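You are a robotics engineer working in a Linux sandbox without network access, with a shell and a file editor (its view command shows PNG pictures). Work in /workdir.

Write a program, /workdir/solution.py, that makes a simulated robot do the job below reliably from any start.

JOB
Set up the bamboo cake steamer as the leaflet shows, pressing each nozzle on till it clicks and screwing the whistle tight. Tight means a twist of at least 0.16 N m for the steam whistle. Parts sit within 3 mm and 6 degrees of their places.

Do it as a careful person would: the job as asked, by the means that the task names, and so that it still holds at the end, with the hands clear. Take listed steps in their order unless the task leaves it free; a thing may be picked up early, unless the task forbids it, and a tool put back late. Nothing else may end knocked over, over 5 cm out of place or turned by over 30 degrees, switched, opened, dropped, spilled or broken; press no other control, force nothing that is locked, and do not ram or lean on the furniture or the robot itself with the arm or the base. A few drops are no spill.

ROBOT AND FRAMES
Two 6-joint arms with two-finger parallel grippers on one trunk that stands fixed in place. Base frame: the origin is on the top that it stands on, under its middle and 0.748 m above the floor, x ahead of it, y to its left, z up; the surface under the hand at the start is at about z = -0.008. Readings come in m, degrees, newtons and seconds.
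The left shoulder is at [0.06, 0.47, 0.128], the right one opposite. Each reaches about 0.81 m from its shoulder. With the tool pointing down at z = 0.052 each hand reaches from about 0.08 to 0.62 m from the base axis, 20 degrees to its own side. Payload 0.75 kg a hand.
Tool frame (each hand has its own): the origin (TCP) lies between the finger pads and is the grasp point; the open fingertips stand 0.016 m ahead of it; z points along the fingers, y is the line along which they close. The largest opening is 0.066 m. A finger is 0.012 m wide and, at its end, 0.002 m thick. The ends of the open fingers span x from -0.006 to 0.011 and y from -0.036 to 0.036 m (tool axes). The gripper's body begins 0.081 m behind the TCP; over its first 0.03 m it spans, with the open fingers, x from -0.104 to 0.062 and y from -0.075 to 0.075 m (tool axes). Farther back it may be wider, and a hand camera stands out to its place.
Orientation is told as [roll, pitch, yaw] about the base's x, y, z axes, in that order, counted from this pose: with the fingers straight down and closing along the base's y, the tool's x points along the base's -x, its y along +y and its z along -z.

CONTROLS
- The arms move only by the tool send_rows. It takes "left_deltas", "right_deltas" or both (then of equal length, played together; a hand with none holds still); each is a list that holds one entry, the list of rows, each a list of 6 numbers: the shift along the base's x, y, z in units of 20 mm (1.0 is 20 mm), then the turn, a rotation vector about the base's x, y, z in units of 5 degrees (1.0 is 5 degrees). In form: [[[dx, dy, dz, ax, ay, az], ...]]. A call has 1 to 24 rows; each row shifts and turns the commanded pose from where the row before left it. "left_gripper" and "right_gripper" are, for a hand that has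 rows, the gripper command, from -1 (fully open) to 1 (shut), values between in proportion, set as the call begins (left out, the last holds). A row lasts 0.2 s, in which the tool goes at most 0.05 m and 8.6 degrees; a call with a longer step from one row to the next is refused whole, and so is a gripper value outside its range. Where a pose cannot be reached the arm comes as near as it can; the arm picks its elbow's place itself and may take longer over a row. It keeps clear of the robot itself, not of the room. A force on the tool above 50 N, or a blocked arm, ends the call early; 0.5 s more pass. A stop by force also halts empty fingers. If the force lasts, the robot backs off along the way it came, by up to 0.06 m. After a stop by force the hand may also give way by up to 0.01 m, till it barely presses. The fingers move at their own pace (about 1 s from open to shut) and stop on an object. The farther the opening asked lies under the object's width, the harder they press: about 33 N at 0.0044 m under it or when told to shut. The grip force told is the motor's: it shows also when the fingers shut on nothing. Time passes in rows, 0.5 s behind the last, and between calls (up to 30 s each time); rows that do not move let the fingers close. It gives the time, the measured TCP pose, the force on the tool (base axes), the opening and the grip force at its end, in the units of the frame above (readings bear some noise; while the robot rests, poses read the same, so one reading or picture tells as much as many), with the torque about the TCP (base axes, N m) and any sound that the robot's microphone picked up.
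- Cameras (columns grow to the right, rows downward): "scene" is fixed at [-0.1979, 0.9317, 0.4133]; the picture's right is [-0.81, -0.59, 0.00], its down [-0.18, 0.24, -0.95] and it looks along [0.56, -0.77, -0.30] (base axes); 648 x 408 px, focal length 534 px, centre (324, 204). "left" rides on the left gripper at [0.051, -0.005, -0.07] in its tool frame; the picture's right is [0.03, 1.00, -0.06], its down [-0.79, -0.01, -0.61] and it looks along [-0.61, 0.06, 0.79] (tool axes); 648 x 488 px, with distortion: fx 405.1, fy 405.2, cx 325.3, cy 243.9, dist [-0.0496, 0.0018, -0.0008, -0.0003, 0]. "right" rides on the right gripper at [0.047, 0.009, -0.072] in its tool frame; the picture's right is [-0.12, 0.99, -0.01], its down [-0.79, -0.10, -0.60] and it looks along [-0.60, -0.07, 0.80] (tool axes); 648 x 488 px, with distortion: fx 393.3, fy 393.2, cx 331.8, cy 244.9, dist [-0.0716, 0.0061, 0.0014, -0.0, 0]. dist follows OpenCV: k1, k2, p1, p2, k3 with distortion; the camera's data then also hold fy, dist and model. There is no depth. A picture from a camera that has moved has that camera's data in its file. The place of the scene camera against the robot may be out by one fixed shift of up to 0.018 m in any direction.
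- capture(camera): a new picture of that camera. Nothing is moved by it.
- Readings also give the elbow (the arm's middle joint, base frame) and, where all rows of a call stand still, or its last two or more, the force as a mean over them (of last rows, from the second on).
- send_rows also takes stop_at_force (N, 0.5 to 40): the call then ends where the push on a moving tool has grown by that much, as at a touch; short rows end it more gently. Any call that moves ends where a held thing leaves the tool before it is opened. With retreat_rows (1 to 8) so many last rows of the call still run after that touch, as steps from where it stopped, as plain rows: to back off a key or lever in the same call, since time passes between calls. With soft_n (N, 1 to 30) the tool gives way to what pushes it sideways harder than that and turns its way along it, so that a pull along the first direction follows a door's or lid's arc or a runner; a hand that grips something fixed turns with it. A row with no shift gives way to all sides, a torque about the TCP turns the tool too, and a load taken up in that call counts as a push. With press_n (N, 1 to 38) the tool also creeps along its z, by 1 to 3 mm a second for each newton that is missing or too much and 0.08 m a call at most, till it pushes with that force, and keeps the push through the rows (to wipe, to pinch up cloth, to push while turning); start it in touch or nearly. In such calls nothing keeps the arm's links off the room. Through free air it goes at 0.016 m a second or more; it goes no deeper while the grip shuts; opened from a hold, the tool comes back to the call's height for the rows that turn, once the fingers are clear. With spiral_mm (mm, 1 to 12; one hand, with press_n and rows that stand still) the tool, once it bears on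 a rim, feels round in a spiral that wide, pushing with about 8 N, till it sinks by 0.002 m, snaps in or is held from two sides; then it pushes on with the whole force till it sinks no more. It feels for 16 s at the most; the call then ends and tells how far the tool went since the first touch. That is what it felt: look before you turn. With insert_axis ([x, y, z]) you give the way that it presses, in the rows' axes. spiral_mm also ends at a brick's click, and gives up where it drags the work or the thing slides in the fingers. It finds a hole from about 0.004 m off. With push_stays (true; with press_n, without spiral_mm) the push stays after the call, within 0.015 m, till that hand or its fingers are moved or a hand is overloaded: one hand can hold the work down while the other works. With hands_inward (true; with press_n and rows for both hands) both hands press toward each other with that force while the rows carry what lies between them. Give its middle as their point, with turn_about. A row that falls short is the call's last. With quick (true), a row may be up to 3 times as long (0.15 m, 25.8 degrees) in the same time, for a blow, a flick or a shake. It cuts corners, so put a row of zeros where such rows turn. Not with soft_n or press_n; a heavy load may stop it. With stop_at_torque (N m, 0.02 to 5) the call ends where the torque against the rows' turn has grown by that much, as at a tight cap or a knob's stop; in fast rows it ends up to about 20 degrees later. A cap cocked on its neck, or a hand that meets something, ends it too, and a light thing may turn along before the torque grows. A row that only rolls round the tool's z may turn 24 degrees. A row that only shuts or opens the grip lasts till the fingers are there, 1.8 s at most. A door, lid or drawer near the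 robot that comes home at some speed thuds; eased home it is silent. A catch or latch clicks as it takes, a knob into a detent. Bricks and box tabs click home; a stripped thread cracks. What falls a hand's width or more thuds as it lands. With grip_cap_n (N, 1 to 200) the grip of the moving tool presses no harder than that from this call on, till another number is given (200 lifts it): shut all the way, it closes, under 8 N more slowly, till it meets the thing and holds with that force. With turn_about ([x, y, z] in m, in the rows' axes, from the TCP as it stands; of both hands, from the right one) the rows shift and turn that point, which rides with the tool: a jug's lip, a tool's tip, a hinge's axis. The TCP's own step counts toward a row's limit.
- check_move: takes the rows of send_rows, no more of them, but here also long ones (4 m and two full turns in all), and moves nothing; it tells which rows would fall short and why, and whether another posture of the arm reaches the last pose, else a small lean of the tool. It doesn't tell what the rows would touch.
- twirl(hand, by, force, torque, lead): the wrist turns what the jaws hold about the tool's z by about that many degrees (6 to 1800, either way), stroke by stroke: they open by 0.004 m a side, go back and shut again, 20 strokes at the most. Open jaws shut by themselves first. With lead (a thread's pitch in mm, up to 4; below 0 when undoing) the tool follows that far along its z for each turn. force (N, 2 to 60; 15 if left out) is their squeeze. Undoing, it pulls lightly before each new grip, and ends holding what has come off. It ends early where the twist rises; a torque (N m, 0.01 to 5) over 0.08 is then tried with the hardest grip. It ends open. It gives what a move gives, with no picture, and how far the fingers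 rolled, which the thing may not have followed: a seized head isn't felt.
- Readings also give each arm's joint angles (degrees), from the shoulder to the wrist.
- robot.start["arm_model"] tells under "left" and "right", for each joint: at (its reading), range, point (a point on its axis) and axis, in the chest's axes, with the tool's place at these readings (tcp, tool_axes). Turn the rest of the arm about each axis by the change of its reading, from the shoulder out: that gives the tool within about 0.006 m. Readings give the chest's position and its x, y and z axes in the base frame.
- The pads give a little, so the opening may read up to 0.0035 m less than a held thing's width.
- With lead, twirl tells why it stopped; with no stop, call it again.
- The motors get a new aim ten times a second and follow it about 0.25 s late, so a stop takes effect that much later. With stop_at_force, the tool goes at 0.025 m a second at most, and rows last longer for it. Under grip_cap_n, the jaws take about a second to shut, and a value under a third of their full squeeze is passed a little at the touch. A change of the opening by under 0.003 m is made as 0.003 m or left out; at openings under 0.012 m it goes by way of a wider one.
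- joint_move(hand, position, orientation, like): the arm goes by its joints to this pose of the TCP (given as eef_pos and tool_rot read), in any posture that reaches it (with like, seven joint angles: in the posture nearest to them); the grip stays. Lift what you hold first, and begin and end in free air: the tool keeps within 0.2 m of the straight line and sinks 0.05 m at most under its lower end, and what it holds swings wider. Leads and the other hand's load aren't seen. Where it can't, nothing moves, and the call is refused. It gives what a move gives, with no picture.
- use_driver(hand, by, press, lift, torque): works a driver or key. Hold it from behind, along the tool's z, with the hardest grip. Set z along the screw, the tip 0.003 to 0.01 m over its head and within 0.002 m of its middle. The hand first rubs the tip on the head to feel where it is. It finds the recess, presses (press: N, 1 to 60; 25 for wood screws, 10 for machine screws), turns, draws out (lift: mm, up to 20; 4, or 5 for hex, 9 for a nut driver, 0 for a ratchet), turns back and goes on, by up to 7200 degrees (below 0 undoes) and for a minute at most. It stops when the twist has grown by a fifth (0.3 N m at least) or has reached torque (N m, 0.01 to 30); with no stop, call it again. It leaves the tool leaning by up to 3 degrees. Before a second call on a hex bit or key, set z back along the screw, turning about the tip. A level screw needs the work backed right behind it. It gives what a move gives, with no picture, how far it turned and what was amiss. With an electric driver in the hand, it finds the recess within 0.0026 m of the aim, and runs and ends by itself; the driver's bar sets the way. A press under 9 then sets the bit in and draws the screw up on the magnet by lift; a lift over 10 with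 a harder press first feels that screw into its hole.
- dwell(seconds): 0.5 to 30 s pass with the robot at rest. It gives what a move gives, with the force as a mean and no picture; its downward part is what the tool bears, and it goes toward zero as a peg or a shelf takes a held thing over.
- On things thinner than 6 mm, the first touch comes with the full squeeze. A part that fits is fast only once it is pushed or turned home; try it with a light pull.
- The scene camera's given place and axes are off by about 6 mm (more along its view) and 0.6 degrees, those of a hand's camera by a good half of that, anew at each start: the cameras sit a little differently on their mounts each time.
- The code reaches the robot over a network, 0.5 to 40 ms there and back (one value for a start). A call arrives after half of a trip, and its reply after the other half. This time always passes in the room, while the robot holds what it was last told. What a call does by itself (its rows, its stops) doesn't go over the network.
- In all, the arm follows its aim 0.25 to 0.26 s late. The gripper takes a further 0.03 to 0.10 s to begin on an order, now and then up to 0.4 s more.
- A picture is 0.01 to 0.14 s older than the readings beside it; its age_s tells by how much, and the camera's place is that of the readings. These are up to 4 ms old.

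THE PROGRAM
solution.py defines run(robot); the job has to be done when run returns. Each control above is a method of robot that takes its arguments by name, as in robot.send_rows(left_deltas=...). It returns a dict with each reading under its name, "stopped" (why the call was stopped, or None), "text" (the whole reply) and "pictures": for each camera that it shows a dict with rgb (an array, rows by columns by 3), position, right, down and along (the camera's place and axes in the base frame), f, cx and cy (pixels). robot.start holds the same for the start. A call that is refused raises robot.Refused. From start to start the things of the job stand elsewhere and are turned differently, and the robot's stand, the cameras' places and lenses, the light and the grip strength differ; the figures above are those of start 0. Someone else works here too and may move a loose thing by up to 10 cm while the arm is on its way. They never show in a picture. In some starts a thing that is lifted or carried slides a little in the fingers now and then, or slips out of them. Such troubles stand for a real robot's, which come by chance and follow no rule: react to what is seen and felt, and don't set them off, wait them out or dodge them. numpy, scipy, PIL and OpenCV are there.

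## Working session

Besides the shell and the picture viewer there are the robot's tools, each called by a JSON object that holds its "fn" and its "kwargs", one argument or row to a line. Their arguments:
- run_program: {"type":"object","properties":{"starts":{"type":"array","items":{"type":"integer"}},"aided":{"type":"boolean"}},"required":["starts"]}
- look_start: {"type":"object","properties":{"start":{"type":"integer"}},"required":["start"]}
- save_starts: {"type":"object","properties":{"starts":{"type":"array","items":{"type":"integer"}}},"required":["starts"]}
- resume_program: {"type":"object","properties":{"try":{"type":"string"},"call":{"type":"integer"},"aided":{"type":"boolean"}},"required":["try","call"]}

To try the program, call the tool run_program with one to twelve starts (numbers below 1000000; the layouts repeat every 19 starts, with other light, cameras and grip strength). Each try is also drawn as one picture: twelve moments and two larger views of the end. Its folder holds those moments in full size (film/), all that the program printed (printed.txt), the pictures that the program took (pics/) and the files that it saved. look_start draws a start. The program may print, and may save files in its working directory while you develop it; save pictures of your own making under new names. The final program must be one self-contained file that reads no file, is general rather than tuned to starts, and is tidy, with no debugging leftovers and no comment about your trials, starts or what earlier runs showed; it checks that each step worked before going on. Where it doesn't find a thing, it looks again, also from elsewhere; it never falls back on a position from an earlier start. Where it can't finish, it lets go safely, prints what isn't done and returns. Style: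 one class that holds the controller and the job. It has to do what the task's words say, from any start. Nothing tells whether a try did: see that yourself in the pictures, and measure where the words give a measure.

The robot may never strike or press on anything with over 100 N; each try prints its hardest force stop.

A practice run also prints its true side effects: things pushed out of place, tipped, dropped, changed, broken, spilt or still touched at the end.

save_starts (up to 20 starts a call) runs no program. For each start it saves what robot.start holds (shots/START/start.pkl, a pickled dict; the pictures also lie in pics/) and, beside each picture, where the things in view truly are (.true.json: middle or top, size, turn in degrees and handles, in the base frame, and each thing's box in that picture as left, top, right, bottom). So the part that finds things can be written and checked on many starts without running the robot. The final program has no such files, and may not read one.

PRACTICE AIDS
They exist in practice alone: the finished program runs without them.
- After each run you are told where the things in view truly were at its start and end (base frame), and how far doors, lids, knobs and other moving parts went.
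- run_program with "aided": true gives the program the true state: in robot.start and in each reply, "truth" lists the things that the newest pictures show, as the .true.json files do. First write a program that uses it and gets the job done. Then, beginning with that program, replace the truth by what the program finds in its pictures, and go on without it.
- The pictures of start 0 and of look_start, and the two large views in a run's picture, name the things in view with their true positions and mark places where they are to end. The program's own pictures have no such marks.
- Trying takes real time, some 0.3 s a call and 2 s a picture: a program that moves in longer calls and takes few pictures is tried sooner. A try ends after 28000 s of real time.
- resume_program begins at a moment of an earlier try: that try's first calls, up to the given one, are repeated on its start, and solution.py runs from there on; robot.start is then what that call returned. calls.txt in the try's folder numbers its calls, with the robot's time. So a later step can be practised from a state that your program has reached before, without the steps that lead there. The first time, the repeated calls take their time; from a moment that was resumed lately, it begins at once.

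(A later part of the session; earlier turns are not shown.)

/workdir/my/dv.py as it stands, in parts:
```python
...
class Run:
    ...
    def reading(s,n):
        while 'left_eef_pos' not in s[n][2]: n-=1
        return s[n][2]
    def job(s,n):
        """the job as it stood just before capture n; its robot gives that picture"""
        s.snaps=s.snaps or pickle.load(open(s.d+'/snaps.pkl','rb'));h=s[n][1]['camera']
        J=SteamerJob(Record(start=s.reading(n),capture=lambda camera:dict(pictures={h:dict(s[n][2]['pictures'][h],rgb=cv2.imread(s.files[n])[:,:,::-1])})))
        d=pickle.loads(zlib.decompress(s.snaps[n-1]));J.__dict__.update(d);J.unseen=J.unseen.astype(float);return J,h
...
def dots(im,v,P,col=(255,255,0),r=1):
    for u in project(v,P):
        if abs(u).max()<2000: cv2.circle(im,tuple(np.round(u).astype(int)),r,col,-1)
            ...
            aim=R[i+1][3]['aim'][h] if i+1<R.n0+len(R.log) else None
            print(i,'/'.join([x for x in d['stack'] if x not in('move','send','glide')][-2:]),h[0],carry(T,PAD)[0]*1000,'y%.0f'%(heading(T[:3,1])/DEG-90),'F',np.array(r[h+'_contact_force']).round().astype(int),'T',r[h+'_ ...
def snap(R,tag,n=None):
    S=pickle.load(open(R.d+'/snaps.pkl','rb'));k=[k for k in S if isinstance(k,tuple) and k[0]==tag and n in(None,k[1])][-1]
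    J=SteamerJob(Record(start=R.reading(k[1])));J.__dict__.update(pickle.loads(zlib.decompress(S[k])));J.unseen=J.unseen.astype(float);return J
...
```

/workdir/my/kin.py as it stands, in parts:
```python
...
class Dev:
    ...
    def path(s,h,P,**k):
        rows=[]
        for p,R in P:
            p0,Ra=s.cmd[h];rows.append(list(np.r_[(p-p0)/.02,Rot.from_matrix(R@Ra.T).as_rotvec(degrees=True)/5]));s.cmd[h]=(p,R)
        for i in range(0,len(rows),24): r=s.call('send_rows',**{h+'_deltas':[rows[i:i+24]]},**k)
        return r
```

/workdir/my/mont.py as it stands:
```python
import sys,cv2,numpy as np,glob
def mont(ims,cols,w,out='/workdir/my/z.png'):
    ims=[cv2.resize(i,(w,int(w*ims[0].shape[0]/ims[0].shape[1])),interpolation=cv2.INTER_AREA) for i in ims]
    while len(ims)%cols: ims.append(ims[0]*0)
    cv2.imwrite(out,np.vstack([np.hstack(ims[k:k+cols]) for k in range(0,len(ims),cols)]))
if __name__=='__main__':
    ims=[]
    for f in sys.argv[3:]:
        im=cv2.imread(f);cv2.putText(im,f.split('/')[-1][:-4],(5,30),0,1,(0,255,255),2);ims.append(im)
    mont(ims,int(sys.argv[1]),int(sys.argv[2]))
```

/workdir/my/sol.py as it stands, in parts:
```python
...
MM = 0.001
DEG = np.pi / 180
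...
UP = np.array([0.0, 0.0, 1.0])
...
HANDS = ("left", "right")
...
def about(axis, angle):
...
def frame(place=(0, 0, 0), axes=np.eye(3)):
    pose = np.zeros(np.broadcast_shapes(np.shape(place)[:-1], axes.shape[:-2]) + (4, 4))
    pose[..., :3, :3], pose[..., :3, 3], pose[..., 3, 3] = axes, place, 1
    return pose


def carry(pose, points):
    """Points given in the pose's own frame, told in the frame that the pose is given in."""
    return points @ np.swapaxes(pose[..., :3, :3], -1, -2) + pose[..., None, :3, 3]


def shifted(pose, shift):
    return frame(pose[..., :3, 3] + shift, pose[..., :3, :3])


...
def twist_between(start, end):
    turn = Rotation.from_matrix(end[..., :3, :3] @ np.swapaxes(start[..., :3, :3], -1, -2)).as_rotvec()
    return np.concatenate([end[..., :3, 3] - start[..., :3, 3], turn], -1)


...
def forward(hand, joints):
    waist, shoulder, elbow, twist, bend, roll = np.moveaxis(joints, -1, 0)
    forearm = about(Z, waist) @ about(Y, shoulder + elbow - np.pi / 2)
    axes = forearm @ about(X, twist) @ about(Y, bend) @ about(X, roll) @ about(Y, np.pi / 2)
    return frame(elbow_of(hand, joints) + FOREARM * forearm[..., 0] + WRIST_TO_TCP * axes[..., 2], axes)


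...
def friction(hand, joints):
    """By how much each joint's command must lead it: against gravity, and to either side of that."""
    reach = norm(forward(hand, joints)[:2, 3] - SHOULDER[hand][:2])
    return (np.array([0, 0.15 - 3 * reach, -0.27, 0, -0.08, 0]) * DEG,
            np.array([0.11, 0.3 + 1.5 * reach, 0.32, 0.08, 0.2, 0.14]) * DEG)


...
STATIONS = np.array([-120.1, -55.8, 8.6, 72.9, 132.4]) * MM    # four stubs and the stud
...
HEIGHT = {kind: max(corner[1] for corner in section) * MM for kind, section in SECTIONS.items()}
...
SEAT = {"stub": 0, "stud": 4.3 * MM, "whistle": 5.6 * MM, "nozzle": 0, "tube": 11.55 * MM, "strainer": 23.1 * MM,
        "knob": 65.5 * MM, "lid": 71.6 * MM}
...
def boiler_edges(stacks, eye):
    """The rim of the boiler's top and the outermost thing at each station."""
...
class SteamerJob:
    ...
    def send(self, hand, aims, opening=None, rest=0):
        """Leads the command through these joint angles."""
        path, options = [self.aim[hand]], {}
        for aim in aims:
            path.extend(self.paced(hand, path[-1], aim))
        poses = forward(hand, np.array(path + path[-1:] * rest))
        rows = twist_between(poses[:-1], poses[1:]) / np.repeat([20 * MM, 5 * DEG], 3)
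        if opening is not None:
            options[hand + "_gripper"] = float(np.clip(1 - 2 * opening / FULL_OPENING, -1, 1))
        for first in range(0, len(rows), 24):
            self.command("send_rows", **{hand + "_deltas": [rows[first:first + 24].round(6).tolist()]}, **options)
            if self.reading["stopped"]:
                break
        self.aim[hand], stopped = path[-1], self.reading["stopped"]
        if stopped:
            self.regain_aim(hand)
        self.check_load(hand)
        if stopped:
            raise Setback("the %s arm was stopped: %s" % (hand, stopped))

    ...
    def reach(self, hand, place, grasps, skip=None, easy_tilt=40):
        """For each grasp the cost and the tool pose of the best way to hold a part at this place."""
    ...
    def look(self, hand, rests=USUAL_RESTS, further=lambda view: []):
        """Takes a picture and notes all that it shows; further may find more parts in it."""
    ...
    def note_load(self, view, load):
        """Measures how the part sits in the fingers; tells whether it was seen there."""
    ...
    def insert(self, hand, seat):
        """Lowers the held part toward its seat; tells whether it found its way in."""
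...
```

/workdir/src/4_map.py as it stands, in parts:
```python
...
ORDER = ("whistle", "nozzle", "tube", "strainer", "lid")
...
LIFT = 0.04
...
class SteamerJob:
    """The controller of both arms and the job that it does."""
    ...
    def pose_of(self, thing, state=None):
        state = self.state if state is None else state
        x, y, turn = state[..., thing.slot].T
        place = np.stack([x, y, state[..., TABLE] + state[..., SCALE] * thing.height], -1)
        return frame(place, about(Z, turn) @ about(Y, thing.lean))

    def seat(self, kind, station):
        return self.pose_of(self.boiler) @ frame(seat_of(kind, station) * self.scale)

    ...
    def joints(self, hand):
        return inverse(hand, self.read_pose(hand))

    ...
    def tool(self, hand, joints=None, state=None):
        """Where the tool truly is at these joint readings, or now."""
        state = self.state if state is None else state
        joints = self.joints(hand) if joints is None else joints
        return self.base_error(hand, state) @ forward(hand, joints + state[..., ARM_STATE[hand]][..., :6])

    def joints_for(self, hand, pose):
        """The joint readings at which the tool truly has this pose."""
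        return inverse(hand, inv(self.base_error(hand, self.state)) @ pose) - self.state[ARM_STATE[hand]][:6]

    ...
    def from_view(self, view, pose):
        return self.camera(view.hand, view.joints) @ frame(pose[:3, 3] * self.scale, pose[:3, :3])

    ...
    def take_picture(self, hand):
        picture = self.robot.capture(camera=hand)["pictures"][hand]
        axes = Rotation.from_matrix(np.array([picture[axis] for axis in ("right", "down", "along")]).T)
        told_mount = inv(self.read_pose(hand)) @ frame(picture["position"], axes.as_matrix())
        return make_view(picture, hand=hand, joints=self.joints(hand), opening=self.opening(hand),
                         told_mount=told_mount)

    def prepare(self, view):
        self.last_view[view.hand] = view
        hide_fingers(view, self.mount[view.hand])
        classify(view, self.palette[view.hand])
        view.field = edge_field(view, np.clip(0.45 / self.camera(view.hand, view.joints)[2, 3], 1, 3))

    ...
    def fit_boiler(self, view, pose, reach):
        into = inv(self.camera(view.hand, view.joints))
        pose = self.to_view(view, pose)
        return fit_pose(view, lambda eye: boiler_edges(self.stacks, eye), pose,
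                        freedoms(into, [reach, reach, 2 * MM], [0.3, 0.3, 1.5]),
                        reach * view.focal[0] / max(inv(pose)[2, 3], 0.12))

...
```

```bash
cd /workdir && grep "^\[294\]\|^\[262\]" runs/022_start[57]/dev.txt | rev | cut -c1-40 | rev; sed -i "s/'time_s','text','pictures','truth')/'time_s','text','pictures','truth','stops so')/" my/dv.py; python my/dv.py t 022_start7 491 499 l | cut -c1-130;  python my/dv.py t 022_start7 186 216 l | cut -c1-130; python my/dv.py t 022_start7 238 253 l | cut -c1-130; awk -F'[][]' '$2>=180 && $2<=262' runs/022_start7/dev.txt | cut -c1-100
```

```text
491 pick/travel l [466.7 364.4  91.7] y-15 F [1 0 1] T -0.01 w49.6 0 lead [ 0.  -1.1  0.3 -0.2 -0.5 -0.6] 
492 capture
493 supply/pick l [485.6 360.1  55.3] y-15 F [-4  1  1] T 0.01 w25.8 0 lead [-0.1 -1.5  0.4 -0.1 -1.3 -0.5] 
494 supply/pick l [487.6 360.5  27.6] y-15 F [0 1 2] T 0.02 w25.8 0 lead [-0.2 -1.7  1.4 -0.4 -1.1 -0.6] 
495 pick/settle l [483.3 360.6  20.3] y-14 F [ 4 -1  1] T -0.01 w25.8 0 lead [-0.2 -2.8  1.1 -0.5 -0.9 -0.3] 
496 pick/settle l [483.  360.   19.9] y-15 F [ 0  0 -1] T -0.02 w25.8 0 lead [-0.2 -3.5  0.9 -0.5 -0.7  0.1] 
497 pick/settle l [482.  358.5  19.9] y-15 F [ 2 -1 -2] T 0.0 w25.8 0 lead [-0.1 -3.9  0.9 -0.2 -0.7 -0.1] 
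498 pick/settle l [482.7 359.6  20.9] y-15 F [ 1 -1 -2] T -0.01 w25.8 0 lead [ 0.  -4.1  1.  -0.  -0.8 -0.3] 
499 pick/set_grip l [483.  360.4  21.3] y-15 F [ 2 -1  0] T 0.01 w8.5 33 lead [ 0.  -4.   0.9 -0.3 -0.7 -0.2] 
186 tighten/turn_whistle r [312.1 -54.7  75.2] y60 F [-4 -9  2] T 0.01 w24.5 32 lead [-0.1  0.3 -1.4  0.3  0.2  0.2] 
187 tighten/turn_whistle r [311.7 -54.3  75.2] y30 F [ -7 -12   3] T 0.04 w24.5 33 lead [-0.2  0.4 -1.5  0.1 -0.4  0.2] 
188 tighten/turn_whistle r [312.4 -52.8  74.8] y0 F [-3 -7  8] T 0.03 w24.5 32 lead [-0.3  0.2 -1.   0.1 -0.6  0.2] 
189 tighten/turn_whistle r [312.7 -52.3  74.8] y-29 F [-1 -1  2] T 0.15 w24.5 32 lead [-0.4 -1.3 -0.4  0.1 -0.2  0.7] 
190 tighten/turn_whistle r [313.1 -52.4  74.7] y-34 F [1 3 0] T 0.37 w24.8 32 lead [-0.4 -1.  -0.6 -0.   0.2  1.5] 
191 turn_whistle/set_grip r [314.4 -53.7  74.5] y-35 F [1 2 1] T -0.01 w34.7 0 lead [-0.3 -1.1 -0.6  0.1 -0.   0. ] 
192 withdraw/set_grip r [314.6 -53.4  74.5] y-35 F [1 3 1] T 0.02 w41.8 0 lead [-0.3 -1.1 -0.6  0.1  0.  -0.1] 
193 tighten/withdraw r [297.  -44.1 141.8] y-35 F [ 1  0 -2] T 0.01 w41.8 0 lead [-0.1 -2.1 -1.5  0.1  0.4 -0. ] 
194 capture
195 pick/travel r [  52.6 -327.7   80.3] y86 F [-1  4  0] T 0.0 w49.6 0 lead [-30.1  39.1 -72.7  -1.7   5.7  91.3] 
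196 pick/travel r [  52.5 -327.9   80.3] y86 F [0 4 1] T 0.0 w49.6 0 lead [-0.5 -1.1  0.3  0.  -0.2 -1.1] 
197 capture
198 supply/pick r [  52.9 -330.3   37.3] y86 F [0 1 3] T -0.05 w38.8 0 lead [-0.9  0.5  0.1  0.  -0.4 -1.2] 
199 supply/pick r [  54.4 -339.9   15.6] y86 F [0 1 3] T 0.04 w38.8 0 lead [-0.4  0.4  0.   0.1 -0.2 -0.7] 
200 pick/settle r [  52.9 -342.2    9.9] y86 F [1 1 3] T 0.02 w38.8 0 lead [-0.1  0.4  0.2 -0.  -0.4 -0.4] 
201 pick/set_grip r [  52.4 -343.     9.3] y86 F [0 1 5] T -0.02 w26.9 32 lead [-0.3  0.4 -0.  -0.1 -0.2 -0.5] 
202 supply/pick r [  51.5 -346.6   46.3] y86 F [  0  -2 -10] T -0.03 w26.9 32 lead [-0.6 -1.1 -1.2 -0.1  0.5 -0.6] 
203 bring/travel r [244.7 -41.7 188.2] y-213 F [-3 -6 -2] T 0.0 w26.9 33 lead [ 14.5 -39.1  80.4  21.4 -23.1  76.4] 
204 bring/travel r [312.6   4.7 133.7] y-200 F [2 7 1] T -0.01 w26.9 32 lead [-0.2 -1.9 -0.5 -0.2  0.  -0. ] 
205 fit/bring r [312.8   4.1 112.5] y-200 F [0 2 1] T -0.03 w26.9 33 lead [-0.2 -0.1 -0.3 -0.4 -0.2 -0.1] 
206 capture
207 fit/insert r [309.3   6.3  97. ] y-200 F [1 0 0] T 0.07 w26.9 33 lead [-0.2 -0.2 -0.2 -0.7  0.3 -0.3] 
208 insert/settle r [312.1   5.9  93.2] y-200 F [0 1 3] T -0.07 w26.9 32 lead [-0.3 -0.2 -0.2 -0.5 -0.2 -0.3] 
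209 insert/settle r [313.2   5.2  92.6] y-200 F [ 0  0 -1] T -0.02 w26.9 33 lead [-0.3 -0.1 -0.5 -0.5 -0.  -0.5] 
210 insert/lower r [313.9   5.   88.4] y-200 F [-1  4  7] T -0.07 w26.9 33 lead [-0.4  0.2 -0.4 -0.2  0.  -0.1] 
211 lower/bear r [314.    5.4  87.7] y-200 F [-2  2  7] T 0.04 w26.9 33 lead [-0.4 -0.1 -0.7 -0.2  0.3 -0.1] 
212 insert/feel_round r [313.9   5.8  87.5] y-200 F [-4  0  5] T 0.04 w26.9 33 lead [-0.5 -0.2 -0.7 -0.   0.4 -0.4] 
213 insert/lower r [314.    5.7  87.3] y-200 F [-1  0  7] T 0.11 w26.9 33 lead [-0.6  0.2 -1.2  0.8  0.7 -0.6] 
214 lower/bear r [314.    5.5  87.2] y-200 F [-1 -1  4] T 0.14 w26.9 32 lead [-0.6 -0.1 -1.3  0.4  0.7 -0.4] 
215 insert/feel_round r [313.7   4.9  87.6] y-200 F [-2 -2  2] T 0.11 w26.9 33 lead [-0.4 -0.  -1.  -0.1  0.4 -0.4] 
216 insert/lower r [313.7   4.9  87.6] y-200 F [0 0 4] T 0.07 w26.9 32 lead [-0.4  0.3 -1.1  0.1  0.4 -0.6] 
238 bring/travel r [309.4  66.  129. ] y65 F [-3 -7 -2] T 0.02 w27.2 32 lead [-0.3  0.3 -2.2  0.3  0.5 -0.7] 
239 fit/bring r [312.3  67.5 108.1] y65 F [1 1 1] T 0.02 w27.2 32 lead [-0.5 -0.1 -0.5  0.4 -0.1 -0.5] 
240 capture
241 fit/insert r [313.3  65.3  95.4] y65 F [3 6 1] T 0.02 w27.2 33 lead [-0.4 -1.9 -0.3  0.4 -0.5 -0.5] 
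242 insert/settle r [313.8  66.5  88.9] y65 F [4 8 1] T -0.01 w27.2 33 lead [-0.4 -2.1 -0.4  0.5 -0.3 -0.6] 
243 insert/settle r [313.8  66.5  88.9] y65 F [ 0  0 -2] T 0.0 w27.2 32 lead [-0.4 -2.4 -0.8  0.6 -0.3 -0.7] 
244 insert/settle r [313.7  66.5  88.9] y65 F [ 0  0 -2] T 0.02 w27.2 33 lead [-0.4 -2.6 -1.1  0.4 -0.3 -0.7] 
245 insert/settle r [314.6  67.7  91.2] y65 F [ 0  1 -2] T 0.0 w27.2 32 lead [-0.2 -2.8 -1.   0.2 -0.2 -0.5] 
246 insert/lower r [314.3  66.5  88.5] y65 F [4 8 4] T 0.06 w27.2 32 lead [-0.1 -2.1 -0.3  0.2 -0.3 -0.4] 
247 insert/lower r [314.   66.8  88.2] y65 F [ 1 -1  2] T 0.02 w27.2 33 lead [-0.2  0.4 -0.9  0.5 -0.1 -0.7] 
248 insert/lower r [314.1  67.4  87.9] y65 F [-1 -3  6] T -0.01 w27.2 33 lead [-0.2  0.9 -1.   0.5 -0.2 -0.6] 
249 lower/bear r [314.2  67.9  87.8] y65 F [ 0 -2  5] T 0.0 w27.2 33 lead [-0.2  0.7 -1.1  0.5 -0.1 -0.6] 
250 insert/feel_round r [315.7  71.8  85.4] y65 F [ 3  8 11] T 0.01 w26.9 32 lead [-0.2  0.2 -0.9  0.4  0.9 -0.6] 
251 insert/lower r [315.   69.8  84.7] y65 F [2 3 5] T 0.03 w26.9 33 lead [-0.2  0.3 -1.1  0.4  1.6 -0.5] 
252 insert/lower r [314.9  69.5  84.6] y65 F [3 5 5] T 0.0 w26.9 33 lead [-0.2  0.4 -1.1  0.3  1.6 -0.5] 
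253 insert/lower r [314.3  67.7  84.1] y65 F [ 5  9 12] T -0.04 w26.9 32 lead [-0.2  0.6  0.1  0.3  1.3 -0.5] 
[191]  stroke 240 0.3687141957030817
[194]   look r [ 0.1 -0.3 -0. ] noz lid [0, 0, 0, 0, 0]
[194]  check whistle ok m0.71 q0.74 [-0.5  0.3  0.7  0.  -0.3  0. ]
[194] PLAN nozzle [  53 -342    1] 0 st 3 r tilt 25
[197]   look r - noz [0, 0, 0, 0, 0]
[206]  load m0.71 0.71 [ -0.8  -0.1  -1.2  -0.  -17.   -0. ] w 26.9/28.3 tilt 25
[206]   look r [ 0.2  0.2 -0. ]  [0, -1, 0, 0, 0]
[211]  lower 4.2 F [-2.1, 1.7, 6.6]
[212]  feel 1
[214]  lower 3.2 F [-1.4, -0.6, 4.0]
[215]  feel 1.4
[219]  lower 2.1 F [-2.9, 1.6, 10.2]
[223]  EVENT None snap
[228]   look r [-0.1 -0.4 -0.1] tub lid [0, 0, 0, 0, 0]
[228]  check nozzle ok m0.81 q0.84 [-0.5  0.1  1.9 -0.  -0.1 -0. ]
[228] PLAN nozzle [ 477 -302    0] 0 st 2 r tilt 15
[231]   look r - noz [0, 0, 0, 0, 0]
[240]  load m0.78 0.78 [-0.5 -0.1 -0.3  0.  -0.   0. ] w 27.2/28.3 tilt 14
[240]   look r [0.1 0.2 0. ]  [0, -1, 0, 0, 0]
[249]  lower 3.2 F [-0.5, -2.5, 5.0]
[250]  feel 1
[254]  lower -0.6 F [4.5, 9.6, 10.1]
[262]  EVENT stopped in row 3 (right hand): the force on the tool passed its limit at 50 N (the readbash: rev: command not found
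bash: rev: command not found
```

```bash
cd /workdir && grep -h "^\[294\]" runs/022_start5/dev.txt | cut -c150-; cat > my/t4.py <<'E'
from dv import *
# mean Cartesian offset between the modelled command and the reached pose, by stretch of calls
for name,cuts in (('022_start7',[0,60,262,603]),('022_start5',[0,60,294,770]),('022_start6',[0,60,300,648]),('022_start1',[0,60,300,560])):
    R=Run(name);J=SteamerJob(Record(start=None))
    for h in HANDS:
        for a,b in zip(cuts,cuts[1:]):
            D=[]
            for i in range(max(a,1),min(b,len(R.log)-1)):
                n,k,r,d=R[i]
                if n=='send_rows' and h+'_deltas' in k and len(k[h+'_deltas'][0])<24 and d['stack'][-3:][0] in('travel','glide','survey') and 'lower' not in d['stack'] and 'turn_whistle' not in d['stack'] and not r['stopped']:
                    J.reading=r;q=J.joints(h);D.append(twist_between(forward(h,q+friction(h,q)[0]),forward(h,R[i+1][3]['aim'][h]))/np.repeat([MM,DEG],3))
            if D: print(name,h,a,b,len(D),np.median(D,0),np.std(D,0))
    for i in (1,2,3,4,5,261,262,263,264,265) if '7' in name[-1] else ():
        n,k,r,d=R[i];print(i,n,k.get('hand'),r['left_eef_pos'],r['right_eef_pos'])
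E
python my/t4.py
```

```text
is now the measured one snap
022_start7 left 0 60 15 [ 0.2 -0.1  0.8 -0.   0.  -0.1] [1.9 2.6 3.3 0.4 0.7 0.2]
022_start7 left 262 603 126 [-3.2 -0.5  7.5 -0.7 -0.8  0.3] [1.7 1.3 7.  0.8 0.8 0.2]
022_start7 right 0 60 16 [ 0.5  0.7  0.1 -0.1  0.1  0.2] [1.7 2.5 3.6 0.4 0.7 0.2]
022_start7 right 60 262 52 [ 2.2 -0.7 -3.1 -0.5  0.1  0. ] [1.5 2.3 8.3 1.1 0.5 0.2]
022_start7 right 262 603 47 [-1.3 -1.7  1.4  0.2 -0.1  0. ] [1.8 1.8 8.2 0.8 0.5 0.2]
1 joint_move left [0.3596, 0.3133, 0.2859] [0.2894, -0.0086, 0.2316]
2 send_rows None [0.3073, 0.5127, 0.2595] [0.2894, -0.0086, 0.2317]
3 joint_move right [0.3072, 0.5128, 0.2595] [0.289, -0.0094, 0.234]
4 send_rows None [0.3072, 0.5128, 0.2595] [0.308, -0.5142, 0.2607]
5 send_rows None [0.3107, 0.4701, 0.3085] [0.3075, -0.5143, 0.2609]
261 send_rows None [0.3075, 0.5143, 0.2572] [0.3135, 0.0644, 0.0909]
262 send_rows None [0.3075, 0.5143, 0.2571] [0.3132, 0.0645, 0.0909]
263 joint_move right [0.3075, 0.5142, 0.2571] [0.3132, 0.0645, 0.0909]
264 send_rows None [0.3075, 0.5143, 0.2571] [0.1959, 0.0521, 0.0612]
265 send_rows None [0.3075, 0.5143, 0.2571] [0.1958, 0.0516, 0.0421]
022_start5 left 0 60 15 [-0.6 -1.2 -2.3 -0.   0.2 -0. ] [2.3 2.6 3.4 0.4 0.7 0.2]
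022_start5 left 60 294 18 [-1.4  0.1 -5.6  0.5  0.4  0.1] [1.3 1.8 8.  0.9 0.6 0.2]
022_start5 left 294 770 181 [ 1.8  1.6 -7.1  0.7  0.5  0. ] [1.8 2.  9.4 1.1 0.6 0.3]
022_start5 right 0 60 16 [-0.4  0.4 -0.3 -0.1  0.1  0.2] [1.6 2.5 3.3 0.4 0.7 0.2]
022_start5 right 60 294 61 [ 0.1 -0.5 -3.1 -0.1  0.  -0. ] [1.4 1.8 8.2 0.8 0.6 0.2]
022_start6 left 0 60 15 [-1.3 -0.8 -0.4 -0.1  0.2 -0.1] [1.7 2.3 3.8 0.4 0.8 0.2]
022_start6 left 60 300 30 [-0.5  0.9 -7.2  0.5  0.2 -0.1] [ 1.5  1.7 10.2  0.9  0.6  0.2]
022_start6 left 300 648 103 [-0.4  2.5  3.7 -0.1 -0.1 -0.1] [2.  2.1 8.5 0.7 0.7 0.2]
022_start6 right 0 60 16 [-1.4  0.2  0.   0.   0.2  0.1] [1.6 2.4 3.7 0.4 0.8 0.3]
022_start6 right 60 300 49 [-0.2  0.2 -4.8 -0.5  0.3  0. ] [2.8 2.  6.5 0.8 0.6 0.2]
022_start6 right 300 648 82 [ 0.1  1.7 -1.7 -0.1  0.   0.1] [2.  2.3 7.9 0.8 0.6 0.2]
022_start1 left 0 60 15 [ 0.2 -0.6  1.5 -0.   0.2 -0. ] [1.8 2.3 3.6 0.5 0.6 0.3]
022_start1 left 60 300 11 [-1.9  0.9 -8.6  0.3  0.2 -0.1] [ 1.   1.7 10.5  0.8  0.5  0.2]
022_start1 left 300 560 75 [-1.2  1.   1.1 -0.2 -0.2 -0.1] [1.9 1.9 8.2 0.7 0.6 0.2]
022_start1 right 0 60 16 [-0.4 -0.3  0.7 -0.1  0.1  0.1] [1.8 2.4 3.9 0.4 0.7 0.2]
022_start1 right 60 300 62 [ 0.2 -0.6 -1.4 -0.2 -0.1  0. ] [1.5 1.7 8.1 0.7 0.8 0.2]
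022_start1 right 300 560 66 [ 0.2 -1.1  6.6  0.3 -0.5  0. ] [2.1 1.8 8.4 0.7 0.7 0.2]
```

```bash
cd /workdir && awk -F'[][]' '$2>=300 && $2<=365' runs/022_start2/dev.txt | cut -c1-100; awk -F'[][]' '$2>=550 && $2<=600' runs/022_start6/dev.txt | cut -c1-100
```

```text
[304]   look r - lid tub [0, 0, 0, 0, 0]
[304] SETBACK the tube isn't where it was
[304] PLAN tube [ 421 -221   -1] 0 st 3 r tilt 5
[306]   look r - tub lid [0, 0, 0, 0, 0]
[314]  load m0.71 0.71 [-0.4 -0.1 -0.2  0.  -0.3  0. ] w 39.8/40.9 tilt 5
[314]   look r [-0.  -0.1  0. ] tub lid [0, 0, -1, 0, 0]
[320]  lower 0.9 F [-2.7, -2.5, 4.4]
[323]   look r [-0.2  0.2 -0.2] tub lid [0, 0, 0, 0, 0]
[323]  check tube ok m0.78 q0.78 [-0.4 -0.3  0.7 -0.   0.  -0. ]
[323] PLAN tube [491 -75   1] 0 st 2 r tilt 10
[325]   look r [-0.3 -0.4  0. ] tub [0, 0, 0, 0, 0]
[333] SETBACK the tube can't be put there as it is held
[337]  load m0.77 0.77 [-0.  -0.   0.1 -0.  -0.  -0. ] w 39.8/40.9 tilt 10
[337]   look r [ 0.  -0.2 -0. ]  [0, 0, -1, 0, 0]
[340]  lower 0.9 F [-0.4, 1.3, 1.5]
[343]   look r [-0.1 -0.  -0. ] tub lid [0, 0, 0, 0, 0]
[343] PLAN tube [240 -83   2] 0 st 2 l tilt 10
[346]   look l [ 0.1 -0.  -0. ] tub lid [0, 0, 0, 0, 0]
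[354]  load m0.77 0.77 [ 0.  -0.  -0.   0.   0.1  0. ] w 39.3/40.9 tilt 10
[354]   look l [0.  0.1 0. ]  [0, 0, -1, 0, 0]
[363]  lower 1.1 F [-0.2, -1.7, 14.2]
[556]  load m0.68 0.68 [ 0.   0.1 -0.  -0.  -0.4  0. ] w 14.3/15.4 tilt 5
[556]   look l -  [0, 0, 0, 0, -1]
[559]   look r [-0.1  0.  -0.1] lid [0, 0, 0, 0, -1]
[563]  load m0.66 0.66 [-0.  -0.  -0.  -0.  -0.3 -0. ] w 14.3/15.4 tilt 30
[563]   look l [-0.2 -0.1 -0.1]  [0, 0, 0, 0, -1]
[566]  load m0.71 0.70 [ 0.1 -0.   0.  -0.  -0.  -0. ] w 14.3/15.4 tilt 4
[566]   look l -  [0, 0, 0, 0, -1]
[569]   look r [-0.   0.1  0.1]  [0, 0, 0, 0, -1]
[572]  load m0.64 0.64 [-0.1  0.  -0.1 -0.  -0.2  0. ] w 14.3/15.4 tilt 30
[572]   look l [-0.   0.2 -0. ]  [0, 0, 0, 0, -1]
[575]  load m0.68 0.68 [ 0.1 -0.   0.  -0.   0.1 -0. ] w 14.3/15.4 tilt 4
[575]   look l -  [0, 0, 0, 0, -1]
[578]   look r [ 0.2 -0.1 -0. ] lid [0, 0, 0, 0, -1]
[582]  load m0.67 0.67 [-0.   0.  -0.  -0.  -0.1  0. ] w 14.3/15.4 tilt 30
[582]   look l [-0.3 -0.3 -0. ] lid [0, 0, 0, 0, -1]
[582] SETBACK the lid doesn't go home
[585]  load m0.70 0.70 [-0.  -0.  -0.  -0.  -0.1  0. ] w 14.3/15.4 tilt 4
[585]   look l -  [0, 0, 0, 0, -1]
[590]  lower -0.0 F [0.6, -0.8, 0.2]
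[593]   look l - lid [0, 0, 0, 0, 0]
[593] PLAN lid [ 449 -158    0] 0 st 1 r tilt 30
[596]   look r [0.1 0.  0.2] lid [0, 0, 0, 0, 0]
```

```bash
cd /workdir && awk -F'[][]' '$2>=535 && $2<=556' runs/022_start6/dev.txt | cut -c1-100; python my/dv.py o 022_start6 2 648 556 563; cat > my/t5.py <<'E'
from dv import *
R=Run('022_start2');J=snap(R,'fit',[k[1] for k in pickle.load(open(R.d+'/snaps.pkl','rb')) if isinstance(k,tuple) and k[0]=='fit' and 325<k[1]<335][0])
h='right';hold=J.held[h]
for up in (0,.012):
    place=shifted(J.seat('tube',2),up*UP);c,t=J.reach(h,place,[hold],skip=J.stacks[2],easy_tilt=30);print(c,J.joints_for(h,t[0])/DEG,J.joints_for(h,shifted(t[0],LIFT*UP))/DEG)
R=Run('022_start6');J,h=R.job(556);v=J.look(h);f=J.fit_boiler(v,J.pose_of(J.boiler),.004);print(f.seen,f.quality,J.tool(h)[:3,3]*1000,J.joints(h)/DEG)
E
python my/t5.py
```

```text
[541]  lower -0.1 F [-0.6, -4.9, 8.1]
[544]   look r - lid [0, 0, 0, 0, 0]
[544] PLAN lid [166 -39   0] 0 st 1 l tilt 5
[548]   look l - lid [0, 0, 0, 0, 0]
[556]  load m0.68 0.68 [ 0.   0.1 -0.  -0.  -0.4  0. ] w 14.3/15.4 tilt 5
[556]   look l -  [0, 0, 0, 0, -1]
[0.7] [57.1 41.8 41.9 -1.6 88.9 -5.9] [ 57.1  45.7  26.8  -1.6 100.1  -5.9]
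[inf] [ 59.3  58.   11.2  -9.1 121.  133.2] [ 59.3  54.7  11.2  -9.3 124.2 132.8]
609 0.3952884623149042 [373.8  66.1 191.8] [-53.6  29.1  55.7   6.1  91.    1.3]
```

View /workdir/my/z.png

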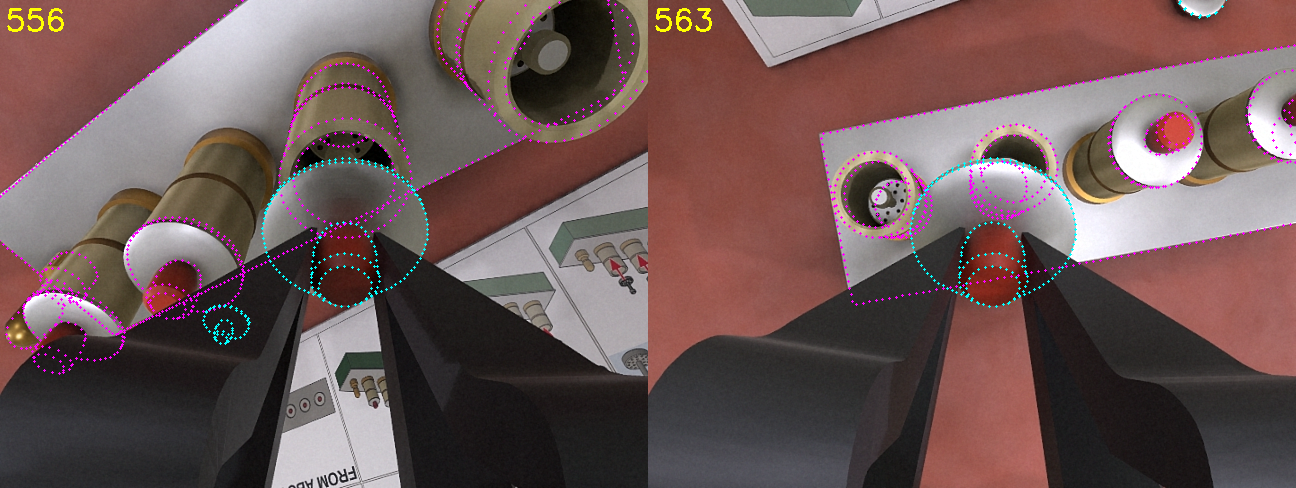

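```bash
cd /workdir && cat > my/t5.py <<'E'
from dv import *
R=Run('022_start6');ims=[]
for n in sorted(R.files):
    if n<330 or n>583 or R[n][1]['camera']!='left': continue
    J,h=R.job(n);v=J.take_picture(h);J.prepare(v)
    if J.held[h]: J.note_load(v,J.held[h])
    B=J.pose_of(J.boiler);out=[]
    for reach in (.004,.008):
        f=J.fit_boiler(v,B,reach);out+=[f.seen,round(f.quality,2),twist_between(B,J.from_view(v,f.pose))/np.repeat([MM,DEG],3)]
        if n==556:
            im=cv2.imread(R.files[n]);dots(im,v,carry(f.pose,boiler_edges(J.stacks,inv(f.pose)[:3,3])[0]),(255,0,255));ims.append(im)
    if f.seen>60: print(n,(J.joints(h)/DEG).round(),*out)
mont(ims,2,648)
E
python my/t5.py
```

```text
343 [-47.  24.  66.   6.  91.  -2.] 457 0.78 [ 0.2 -0.1 -0.2 -0.1 -0.2 -0. ] 457 0.78 [ 0.2 -0.1 -0.2 -0.1 -0.2 -0. ]
353 [-47.  20.  65.   6.  95.  -2.] 533 0.73 [-0.1 -0.5 -0.9  0.4  0.2 -0.1] 533 0.73 [-0.1 -0.5 -0.9  0.4  0.2 -0.1]
363 [-53.  24.  67.   5.  79.   7.] 490 0.66 [-0.3 -0.4 -0.5  0.4  0.4 -0.1] 491 0.66 [-0.3 -0.4 -0.4  0.4  0.4 -0.1]
374 [-53.  17.  72.   5.  81.   8.] 713 0.73 [-0.1  0.1  0.2  0.4  0.1  0. ] 714 0.73 [-0.1  0.2  0.2  0.4  0.1  0. ]
384 [-59.  42.  37.   6.  97.   7.] 344 0.63 [ 0.3 -0.4  0.   0.4  0.2 -0.1] 344 0.63 [ 0.3 -0.4  0.   0.5  0.2 -0.1]
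396 [-59.  35.  43.   6.  98.   7.] 642 0.67 [ 0.3 -0.2  0.2  0.3  0.1 -0. ] 642 0.67 [ 0.3 -0.2  0.2  0.3  0.1 -0. ]
429 [-41.  21.  65.  -9.  92. -96.] 269 0.66 [-0.5 -0.  -1.3  0.2  0.1  0.1] 269 0.66 [-0.6 -0.  -1.2  0.2  0.1  0.1]
440 [-40.  21.  64.  -9.  93. -96.] 314 0.53 [ 0.   0.1 -1.6  0.5 -0.1  0.2] 314 0.54 [ 0.   0.1 -1.6  0.5 -0.1  0.2]
450 [-53.  31.  49.   6.  96.   2.] 851 0.58 [-0.4 -0.8  1.4  0.1 -0.1 -0.3] 848 0.57 [-0.5 -0.6  1.6  0.2 -0.1 -0.2]
459 [-54.  23.  60.   6.  92.   1.] 722 0.53 [-0.6  0.3  1.1  0.3 -0.1  0.3] 723 0.52 [-0.6  0.7  1.4  0.3 -0.1  0.3]
461 [-61.   0. 116.   4.  49.  12.] 315 0.58 [-0.4  1.6  0.5  0.1 -0.2 -0.1] 315 0.57 [-0.4  1.6  0.5  0.1 -0.2 -0. ]
469 [-59.  32.  48.   6.  86.   6.] 558 0.68 [ 0.1 -0.2 -0.1  0.  -0.  -0.2] 558 0.68 [ 0.1 -0.2 -0.1  0.  -0.  -0.2]
479 [-59.  22.  64.   5.  79.   7.] 633 0.66 [-0.1 -0.1  0.5  0.2 -0.   0.1] 633 0.66 [-0.1 -0.1  0.5  0.2 -0.   0.1]
556 [-54.  29.  56.   6.  91.   1.] 609 0.4 [-0.2  0.9  1.4  0.4 -0.1  0. ] 609 0.39 [-0.2  0.9  1.5  0.4 -0.1  0. ]
563 [-61.   3.  88.  22.  64. 150.] 399 0.53 [-0.9 -0.   2.7  0.   0.2 -0.3] 400 0.53 [-0.9 -0.   2.8  0.   0.2 -0.3]
566 [-54.  30.  54.   6.  93.   1.] 609 0.4 [ 0.9  1.4  0.7  0.5 -0.1  0.3] 608 0.4 [ 0.9  1.4  0.7  0.5 -0.1  0.3]
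572 [-35.  20.  64. -24.  93. -93.] 186 0.66 [ 0.9  0.9 -1.4  0.4 -0.2  0. ] 186 0.55 [ 0.7  0.3 -1.2  1.  -0.1  0.1]
575 [-54.  30.  54.   6.  93.   2.] 594 0.4 [-0.1  0.7  1.2  0.3 -0.1  0.1] 594 0.4 [-0.1  0.7  1.3  0.3 -0.1  0.1]
582 [-67.  14.  74.  33.  82. 116.] 411 0.51 [-1.3 -0.1  3.1 -0.2  0.6 -0.2] 412 0.51 [-1.3 -0.   2.9 -0.   0.5 -0.2]
```

View /workdir/my/z.png

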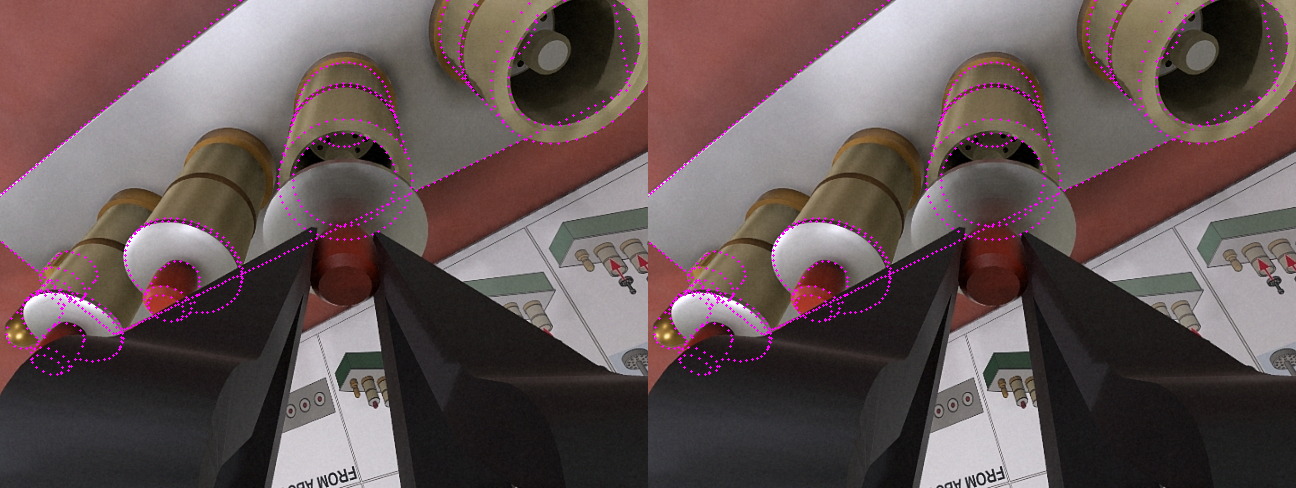

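```bash
cd /workdir && cat my/nz.py; python - <<'E'
import sys;sys.path.insert(0,'my')
from dv import *
R=Run('022_start6')
t=[l[2]['truth'] for l in R.log if l[2].get('truth')][-1];print(t[:3])
E
cat > my/t6.py <<'E'
from dv import *
rng=np.random.default_rng(0);Q=[]
for name in ('022_start6','022_start1','022_start4','022_start2'):
    R=Run(name)
    for n in sorted(R.files):
        if n<60 or 'fit' not in R[n][3]['stack'] or 'bring' not in R[n][3]['stack']: continue
        J,h=R.job(n);v=J.take_picture(h);J.prepare(v);J.note_load(v,J.held[h]);B=J.pose_of(J.boiler)
        f=J.fit_boiler(v,B,.004);q=[f.quality]
        for d in (.012,.025,.05):
            a=rng.uniform(0,7);q.append(J.fit_boiler(v,shifted(B,d*np.array([np.cos(a),np.sin(a),0])),.004).quality)
        q.append(J.fit_boiler(v,B@frame([.02,0,0]),.004).quality);Q.append(q+[ORDER.index(J.held[h].kind)])
Q=np.array(Q)
for k in range(5):
    print(ORDER[k],*[np.percentile(Q[Q[:,5]==k,:5],p,axis=0)*100 for p in (0,50,100)])
E
python my/t6.py
```

```text
import sys;sys.path.insert(0,'/workdir/my')
from dv import *
for name in sys.argv[1:]:
  for d in sorted(glob.glob('runs/'+name+'*')):
    R=Run(d.split('/')[-1])
    for i in range(R.n0+1,R.n0+len(R.log)):
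        if R[i][2].get('heard')=='snap' and 'press' in R[i][3]['stack']:
            c=next(j for j in range(i,i+20) if R[j][0]=='capture');b=next(j for j in range(i,0,-1) if R[j][0]=='capture');s=next(j for j in range(i,0,-1) if 'press' not in R[j][3]['stack'])
            J,h=R.job(c);v=J.look(h)
            def T(n): J.reading=R.reading(n);return J.tool(h)
            st=min(range(4),key=lambda s:norm((J.seat('nozzle',s)-T(i))[:2,3]));seat=J.seat('nozzle',st);seen=J.to_view(v,seat)
            f=fit_part(v,'nozzle',seen,freedoms(seen,[3*MM]*3,[8,8,0]));e=twist_between(seat,J.from_view(v,f.pose))
            A=about(Z,heading(T(s)[:3,1])-np.pi/2);pad=lambda n:(carry(T(n),PAD)[0]-seat[:3,3])@A*1000
            tr=min([t for t in R[c][2].get('truth') or [] if 'nozzle' in t['name']],key=lambda t:norm(t['centre']-seat[:3,3]),default={})
            rad=(T(s)[:3,3]-SHOULDER[h])@A
            print(d[5:].replace('_start','/'),i,h[0],'r%.2f az%4.0f'%(norm(rad[:2]),heading(rad)/DEG),'pitch%3.0f'%(np.arcsin((T(s)[:3,2]@A)[0])/DEG),'F%3.0f'%R[i][2][h+'_contact_force'][2],'true',tr.get('tilt'),'tilt',(e[3:]@A/DEG)[:2],'z%.1f'%(e[2]*1000),'toolturn',(twist_between(T(b),T(s))[3:]@A/DEG)[:2],(twist_between(T(b),T(i))[3:]@A/DEG)[:2],'pad',pad(s)[:2],pad(i)[:2])
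[{'name': 'cake boiler', 'centre': [0.361, 0.022, 0.036], 'size': [0.342, 0.118, 0.091], 'yaw': -104.0, 'tilt': 0, 'foot_top_z': [-0.01, 0.082]}, {'name': 'bamboo tube', 'centre': [0.392, 0.141, 0.112], 'size': [0.041, 0.041, 0.07], 'yaw': 177.0, 'tilt': 0, 'foot_top_z': [0.077, 0.146]}, {'name': 'tube strainer', 'centre': [0.374, 0.076, 0.111], 'size': [0.029, 0.029, 0.044], 'yaw': 146.0, 'tilt': 0, 'foot_top_z': [0.089, 0.133]}]
whistle [76.1 20.7  0.6  4.4 26.5] [85.7 27.1  3.2  5.8 35.4] [91.2 56.9 68.5  8.3 49. ]
nozzle [70.4  1.9  0.4  1.3 18.4] [80.  13.4  4.7  8.6 55.5] [95.4 73.7 53.2 57.6 89.1]
tube [54.7  5.3  0.5  1.2 16.3] [73.9 11.   6.   5.  33.5] [91.  56.5 64.9 20.9 65.3]
strainer [48.   5.5  0.9  3.4 14.3] [61.2  9.3  5.9  5.6 20.2] [71.5 14.7 15.8 21.2 45.9]
lid [39.5  3.2  1.5  0.7 14.4] [62.9 10.6  6.5  6.  23.5] [74.1 40.4 33.3 18.2 53. ]
```

```bash
cd /workdir && cat > my/fin.py <<'E'
"""true end state of aided runs: per station nozzle tilt/height, tube and lid offsets from the nozzle"""
from dv import *
for name in sys.argv[1:]:
  for d in sorted(glob.glob('runs/'+name+'*'),key=lambda d:int(d.split('start')[-1])):
    R=Run(d.split('/')[-1]);T=[l[2]['truth'] for l in R.log if l[0]=='capture' and l[2].get('truth')]
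    b=[t for x in T for t in x if t['name']=='cake boiler'][-1];s=b['size'][0]/.33;top=b['foot_top_z'][0]+.0715*s
    B=frame(b['centre'],about(Z,b['yaw']*DEG));out=[]
    for st in range(5):
        p=carry(B,np.array([STATIONS[st]*s,0,0]))[0];o=[];ref=p
        for k in ORDER[1:] if st<4 else ORDER[:1]:
            c=[t for x in T for t in x if t['name'].endswith(k) and norm(t['centre'][:2]-p[:2])<.012 and t['centre'][2]<top+(SEAT[k]+HEIGHT[k]/2)*s+.012]
            if c:
                t=c[-1];o.append('%s%.1f/%+.0f/%d'%(k[0],norm(t['centre'][:2]-ref[:2])*1000,(t['centre'][2]-top-(SEAT[k]+HEIGHT[k]/2)*s)*1000,t['tilt']))
                if k=='nozzle': ref=np.array(t['centre'])
        out.append(' '.join(o))
    print(d[5:].replace('_start','/'),' | '.join(out))
E
python my/fin.py 021 022
```

```text
021/0 n0.5/+0/0 t1.4/+0/0 s1.4/+1/0 l1.4/-0/0 | n0.3/+0/0 t1.0/+0/0 s1.4/+1/0 l1.0/-0/0 | n0.4/+0/0 t1.0/+0/0 s0.0/+1/0 l1.4/-0/0 | n0.6/+0/0 t0.0/+0/0 s1.0/+1/0 l1.0/-0/0 | w1.3/-1/0
021/1  |  |  | n0.2/+1/0 | w0.7/-0/0
021/2  |  |  |  | 
021/3 t1.2/+1/0 s0.2/+0/0 l0.8/-0/0 | n0.3/+1/0 t0.0/+1/0 s1.4/+0/0 l1.0/-0/0 | n0.3/+2/0 t1.0/+2/0 s2.2/+1/0 l1.4/+1/0 | n0.8/+1/0 t0.0/+1/0 s2.2/+0/0 l1.4/-0/0 | 
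021/4 n1.1/+0/0 | n0.3/+0/0 | n0.5/+0/0 | n0.7/+1/0 | w0.5/-0/0
021/8 n0.9/+1/0 t1.0/+1/0 s0.0/+1/0 l1.0/+1/0 | n0.9/+1/0 t1.0/+1/0 s0.0/+1/0 l0.0/+1/0 | n0.8/+1/0 t1.0/+1/0 s1.0/+1/0 l1.4/+1/0 | n0.9/+1/0 t0.0/+1/0 s0.0/+1/0 l0.0/+1/0 | w1.8/-0/0
022/1 n0.4/+1/0 t1.0/+0/0 s1.4/+1/0 l1.0/+0/0 | n0.2/+1/0 t1.0/+0/0 s1.0/+1/0 l2.0/+0/0 | n0.7/+1/0 t1.0/+0/0 s1.4/+1/0 l1.4/+0/0 | n0.2/+1/0 t1.0/+0/0 s1.0/+1/0 l1.0/+0/0 | w0.3/-0/0
022/2 n1.6/+0/0 t1.0/+0/0 s1.0/+1/0 l1.4/+0/0 | n1.0/+0/0 t1.0/+0/0 s1.0/+1/0 l2.2/+0/0 | n0.3/+0/0 t1.0/+0/0 s1.0/+1/0 l1.0/+0/0 | n0.5/+0/0 t1.0/+0/0 s1.4/+1/0 l1.0/+0/0 | 
022/4 n1.1/+0/0 t0.0/+0/0 s1.4/+0/0 l1.4/-0/0 | n0.3/+0/0 t0.0/+0/0 s1.4/+0/0 l1.0/-0/0 | n0.5/+0/0 t1.0/+0/0 s2.0/+0/0 l1.0/-0/0 | n0.7/+0/0 t0.0/+0/0 s0.0/+0/0 l0.0/-0/0 | w1.5/-0/0
022/5 n0.3/+0/0 | n0.7/+0/0 | n1.0/+2/2 | n0.5/+2/0 | w0.8/-1/0
022/6 n1.2/+1/0 t1.0/+1/0 s1.0/+1/0 l2.0/+0/0 | n1.1/+1/0 t1.0/+1/0 s1.4/+1/0 l1.0/+0/0 | n0.9/+1/0 t1.0/+1/0 s1.4/+1/0 l2.0/+0/0 | t1.0/+1/0 s1.7/+1/0 l0.7/+0/0 | 
022/7 n1.2/-0/0 t1.4/-0/0 s1.0/-0/0 | n1.1/-0/0 t1.0/-0/0 s5.8/-0/0 | n0.4/-0/0 t0.0/-0/0 | n0.4/-0/0 t0.0/-0/0 | w0.5/-1/0
```

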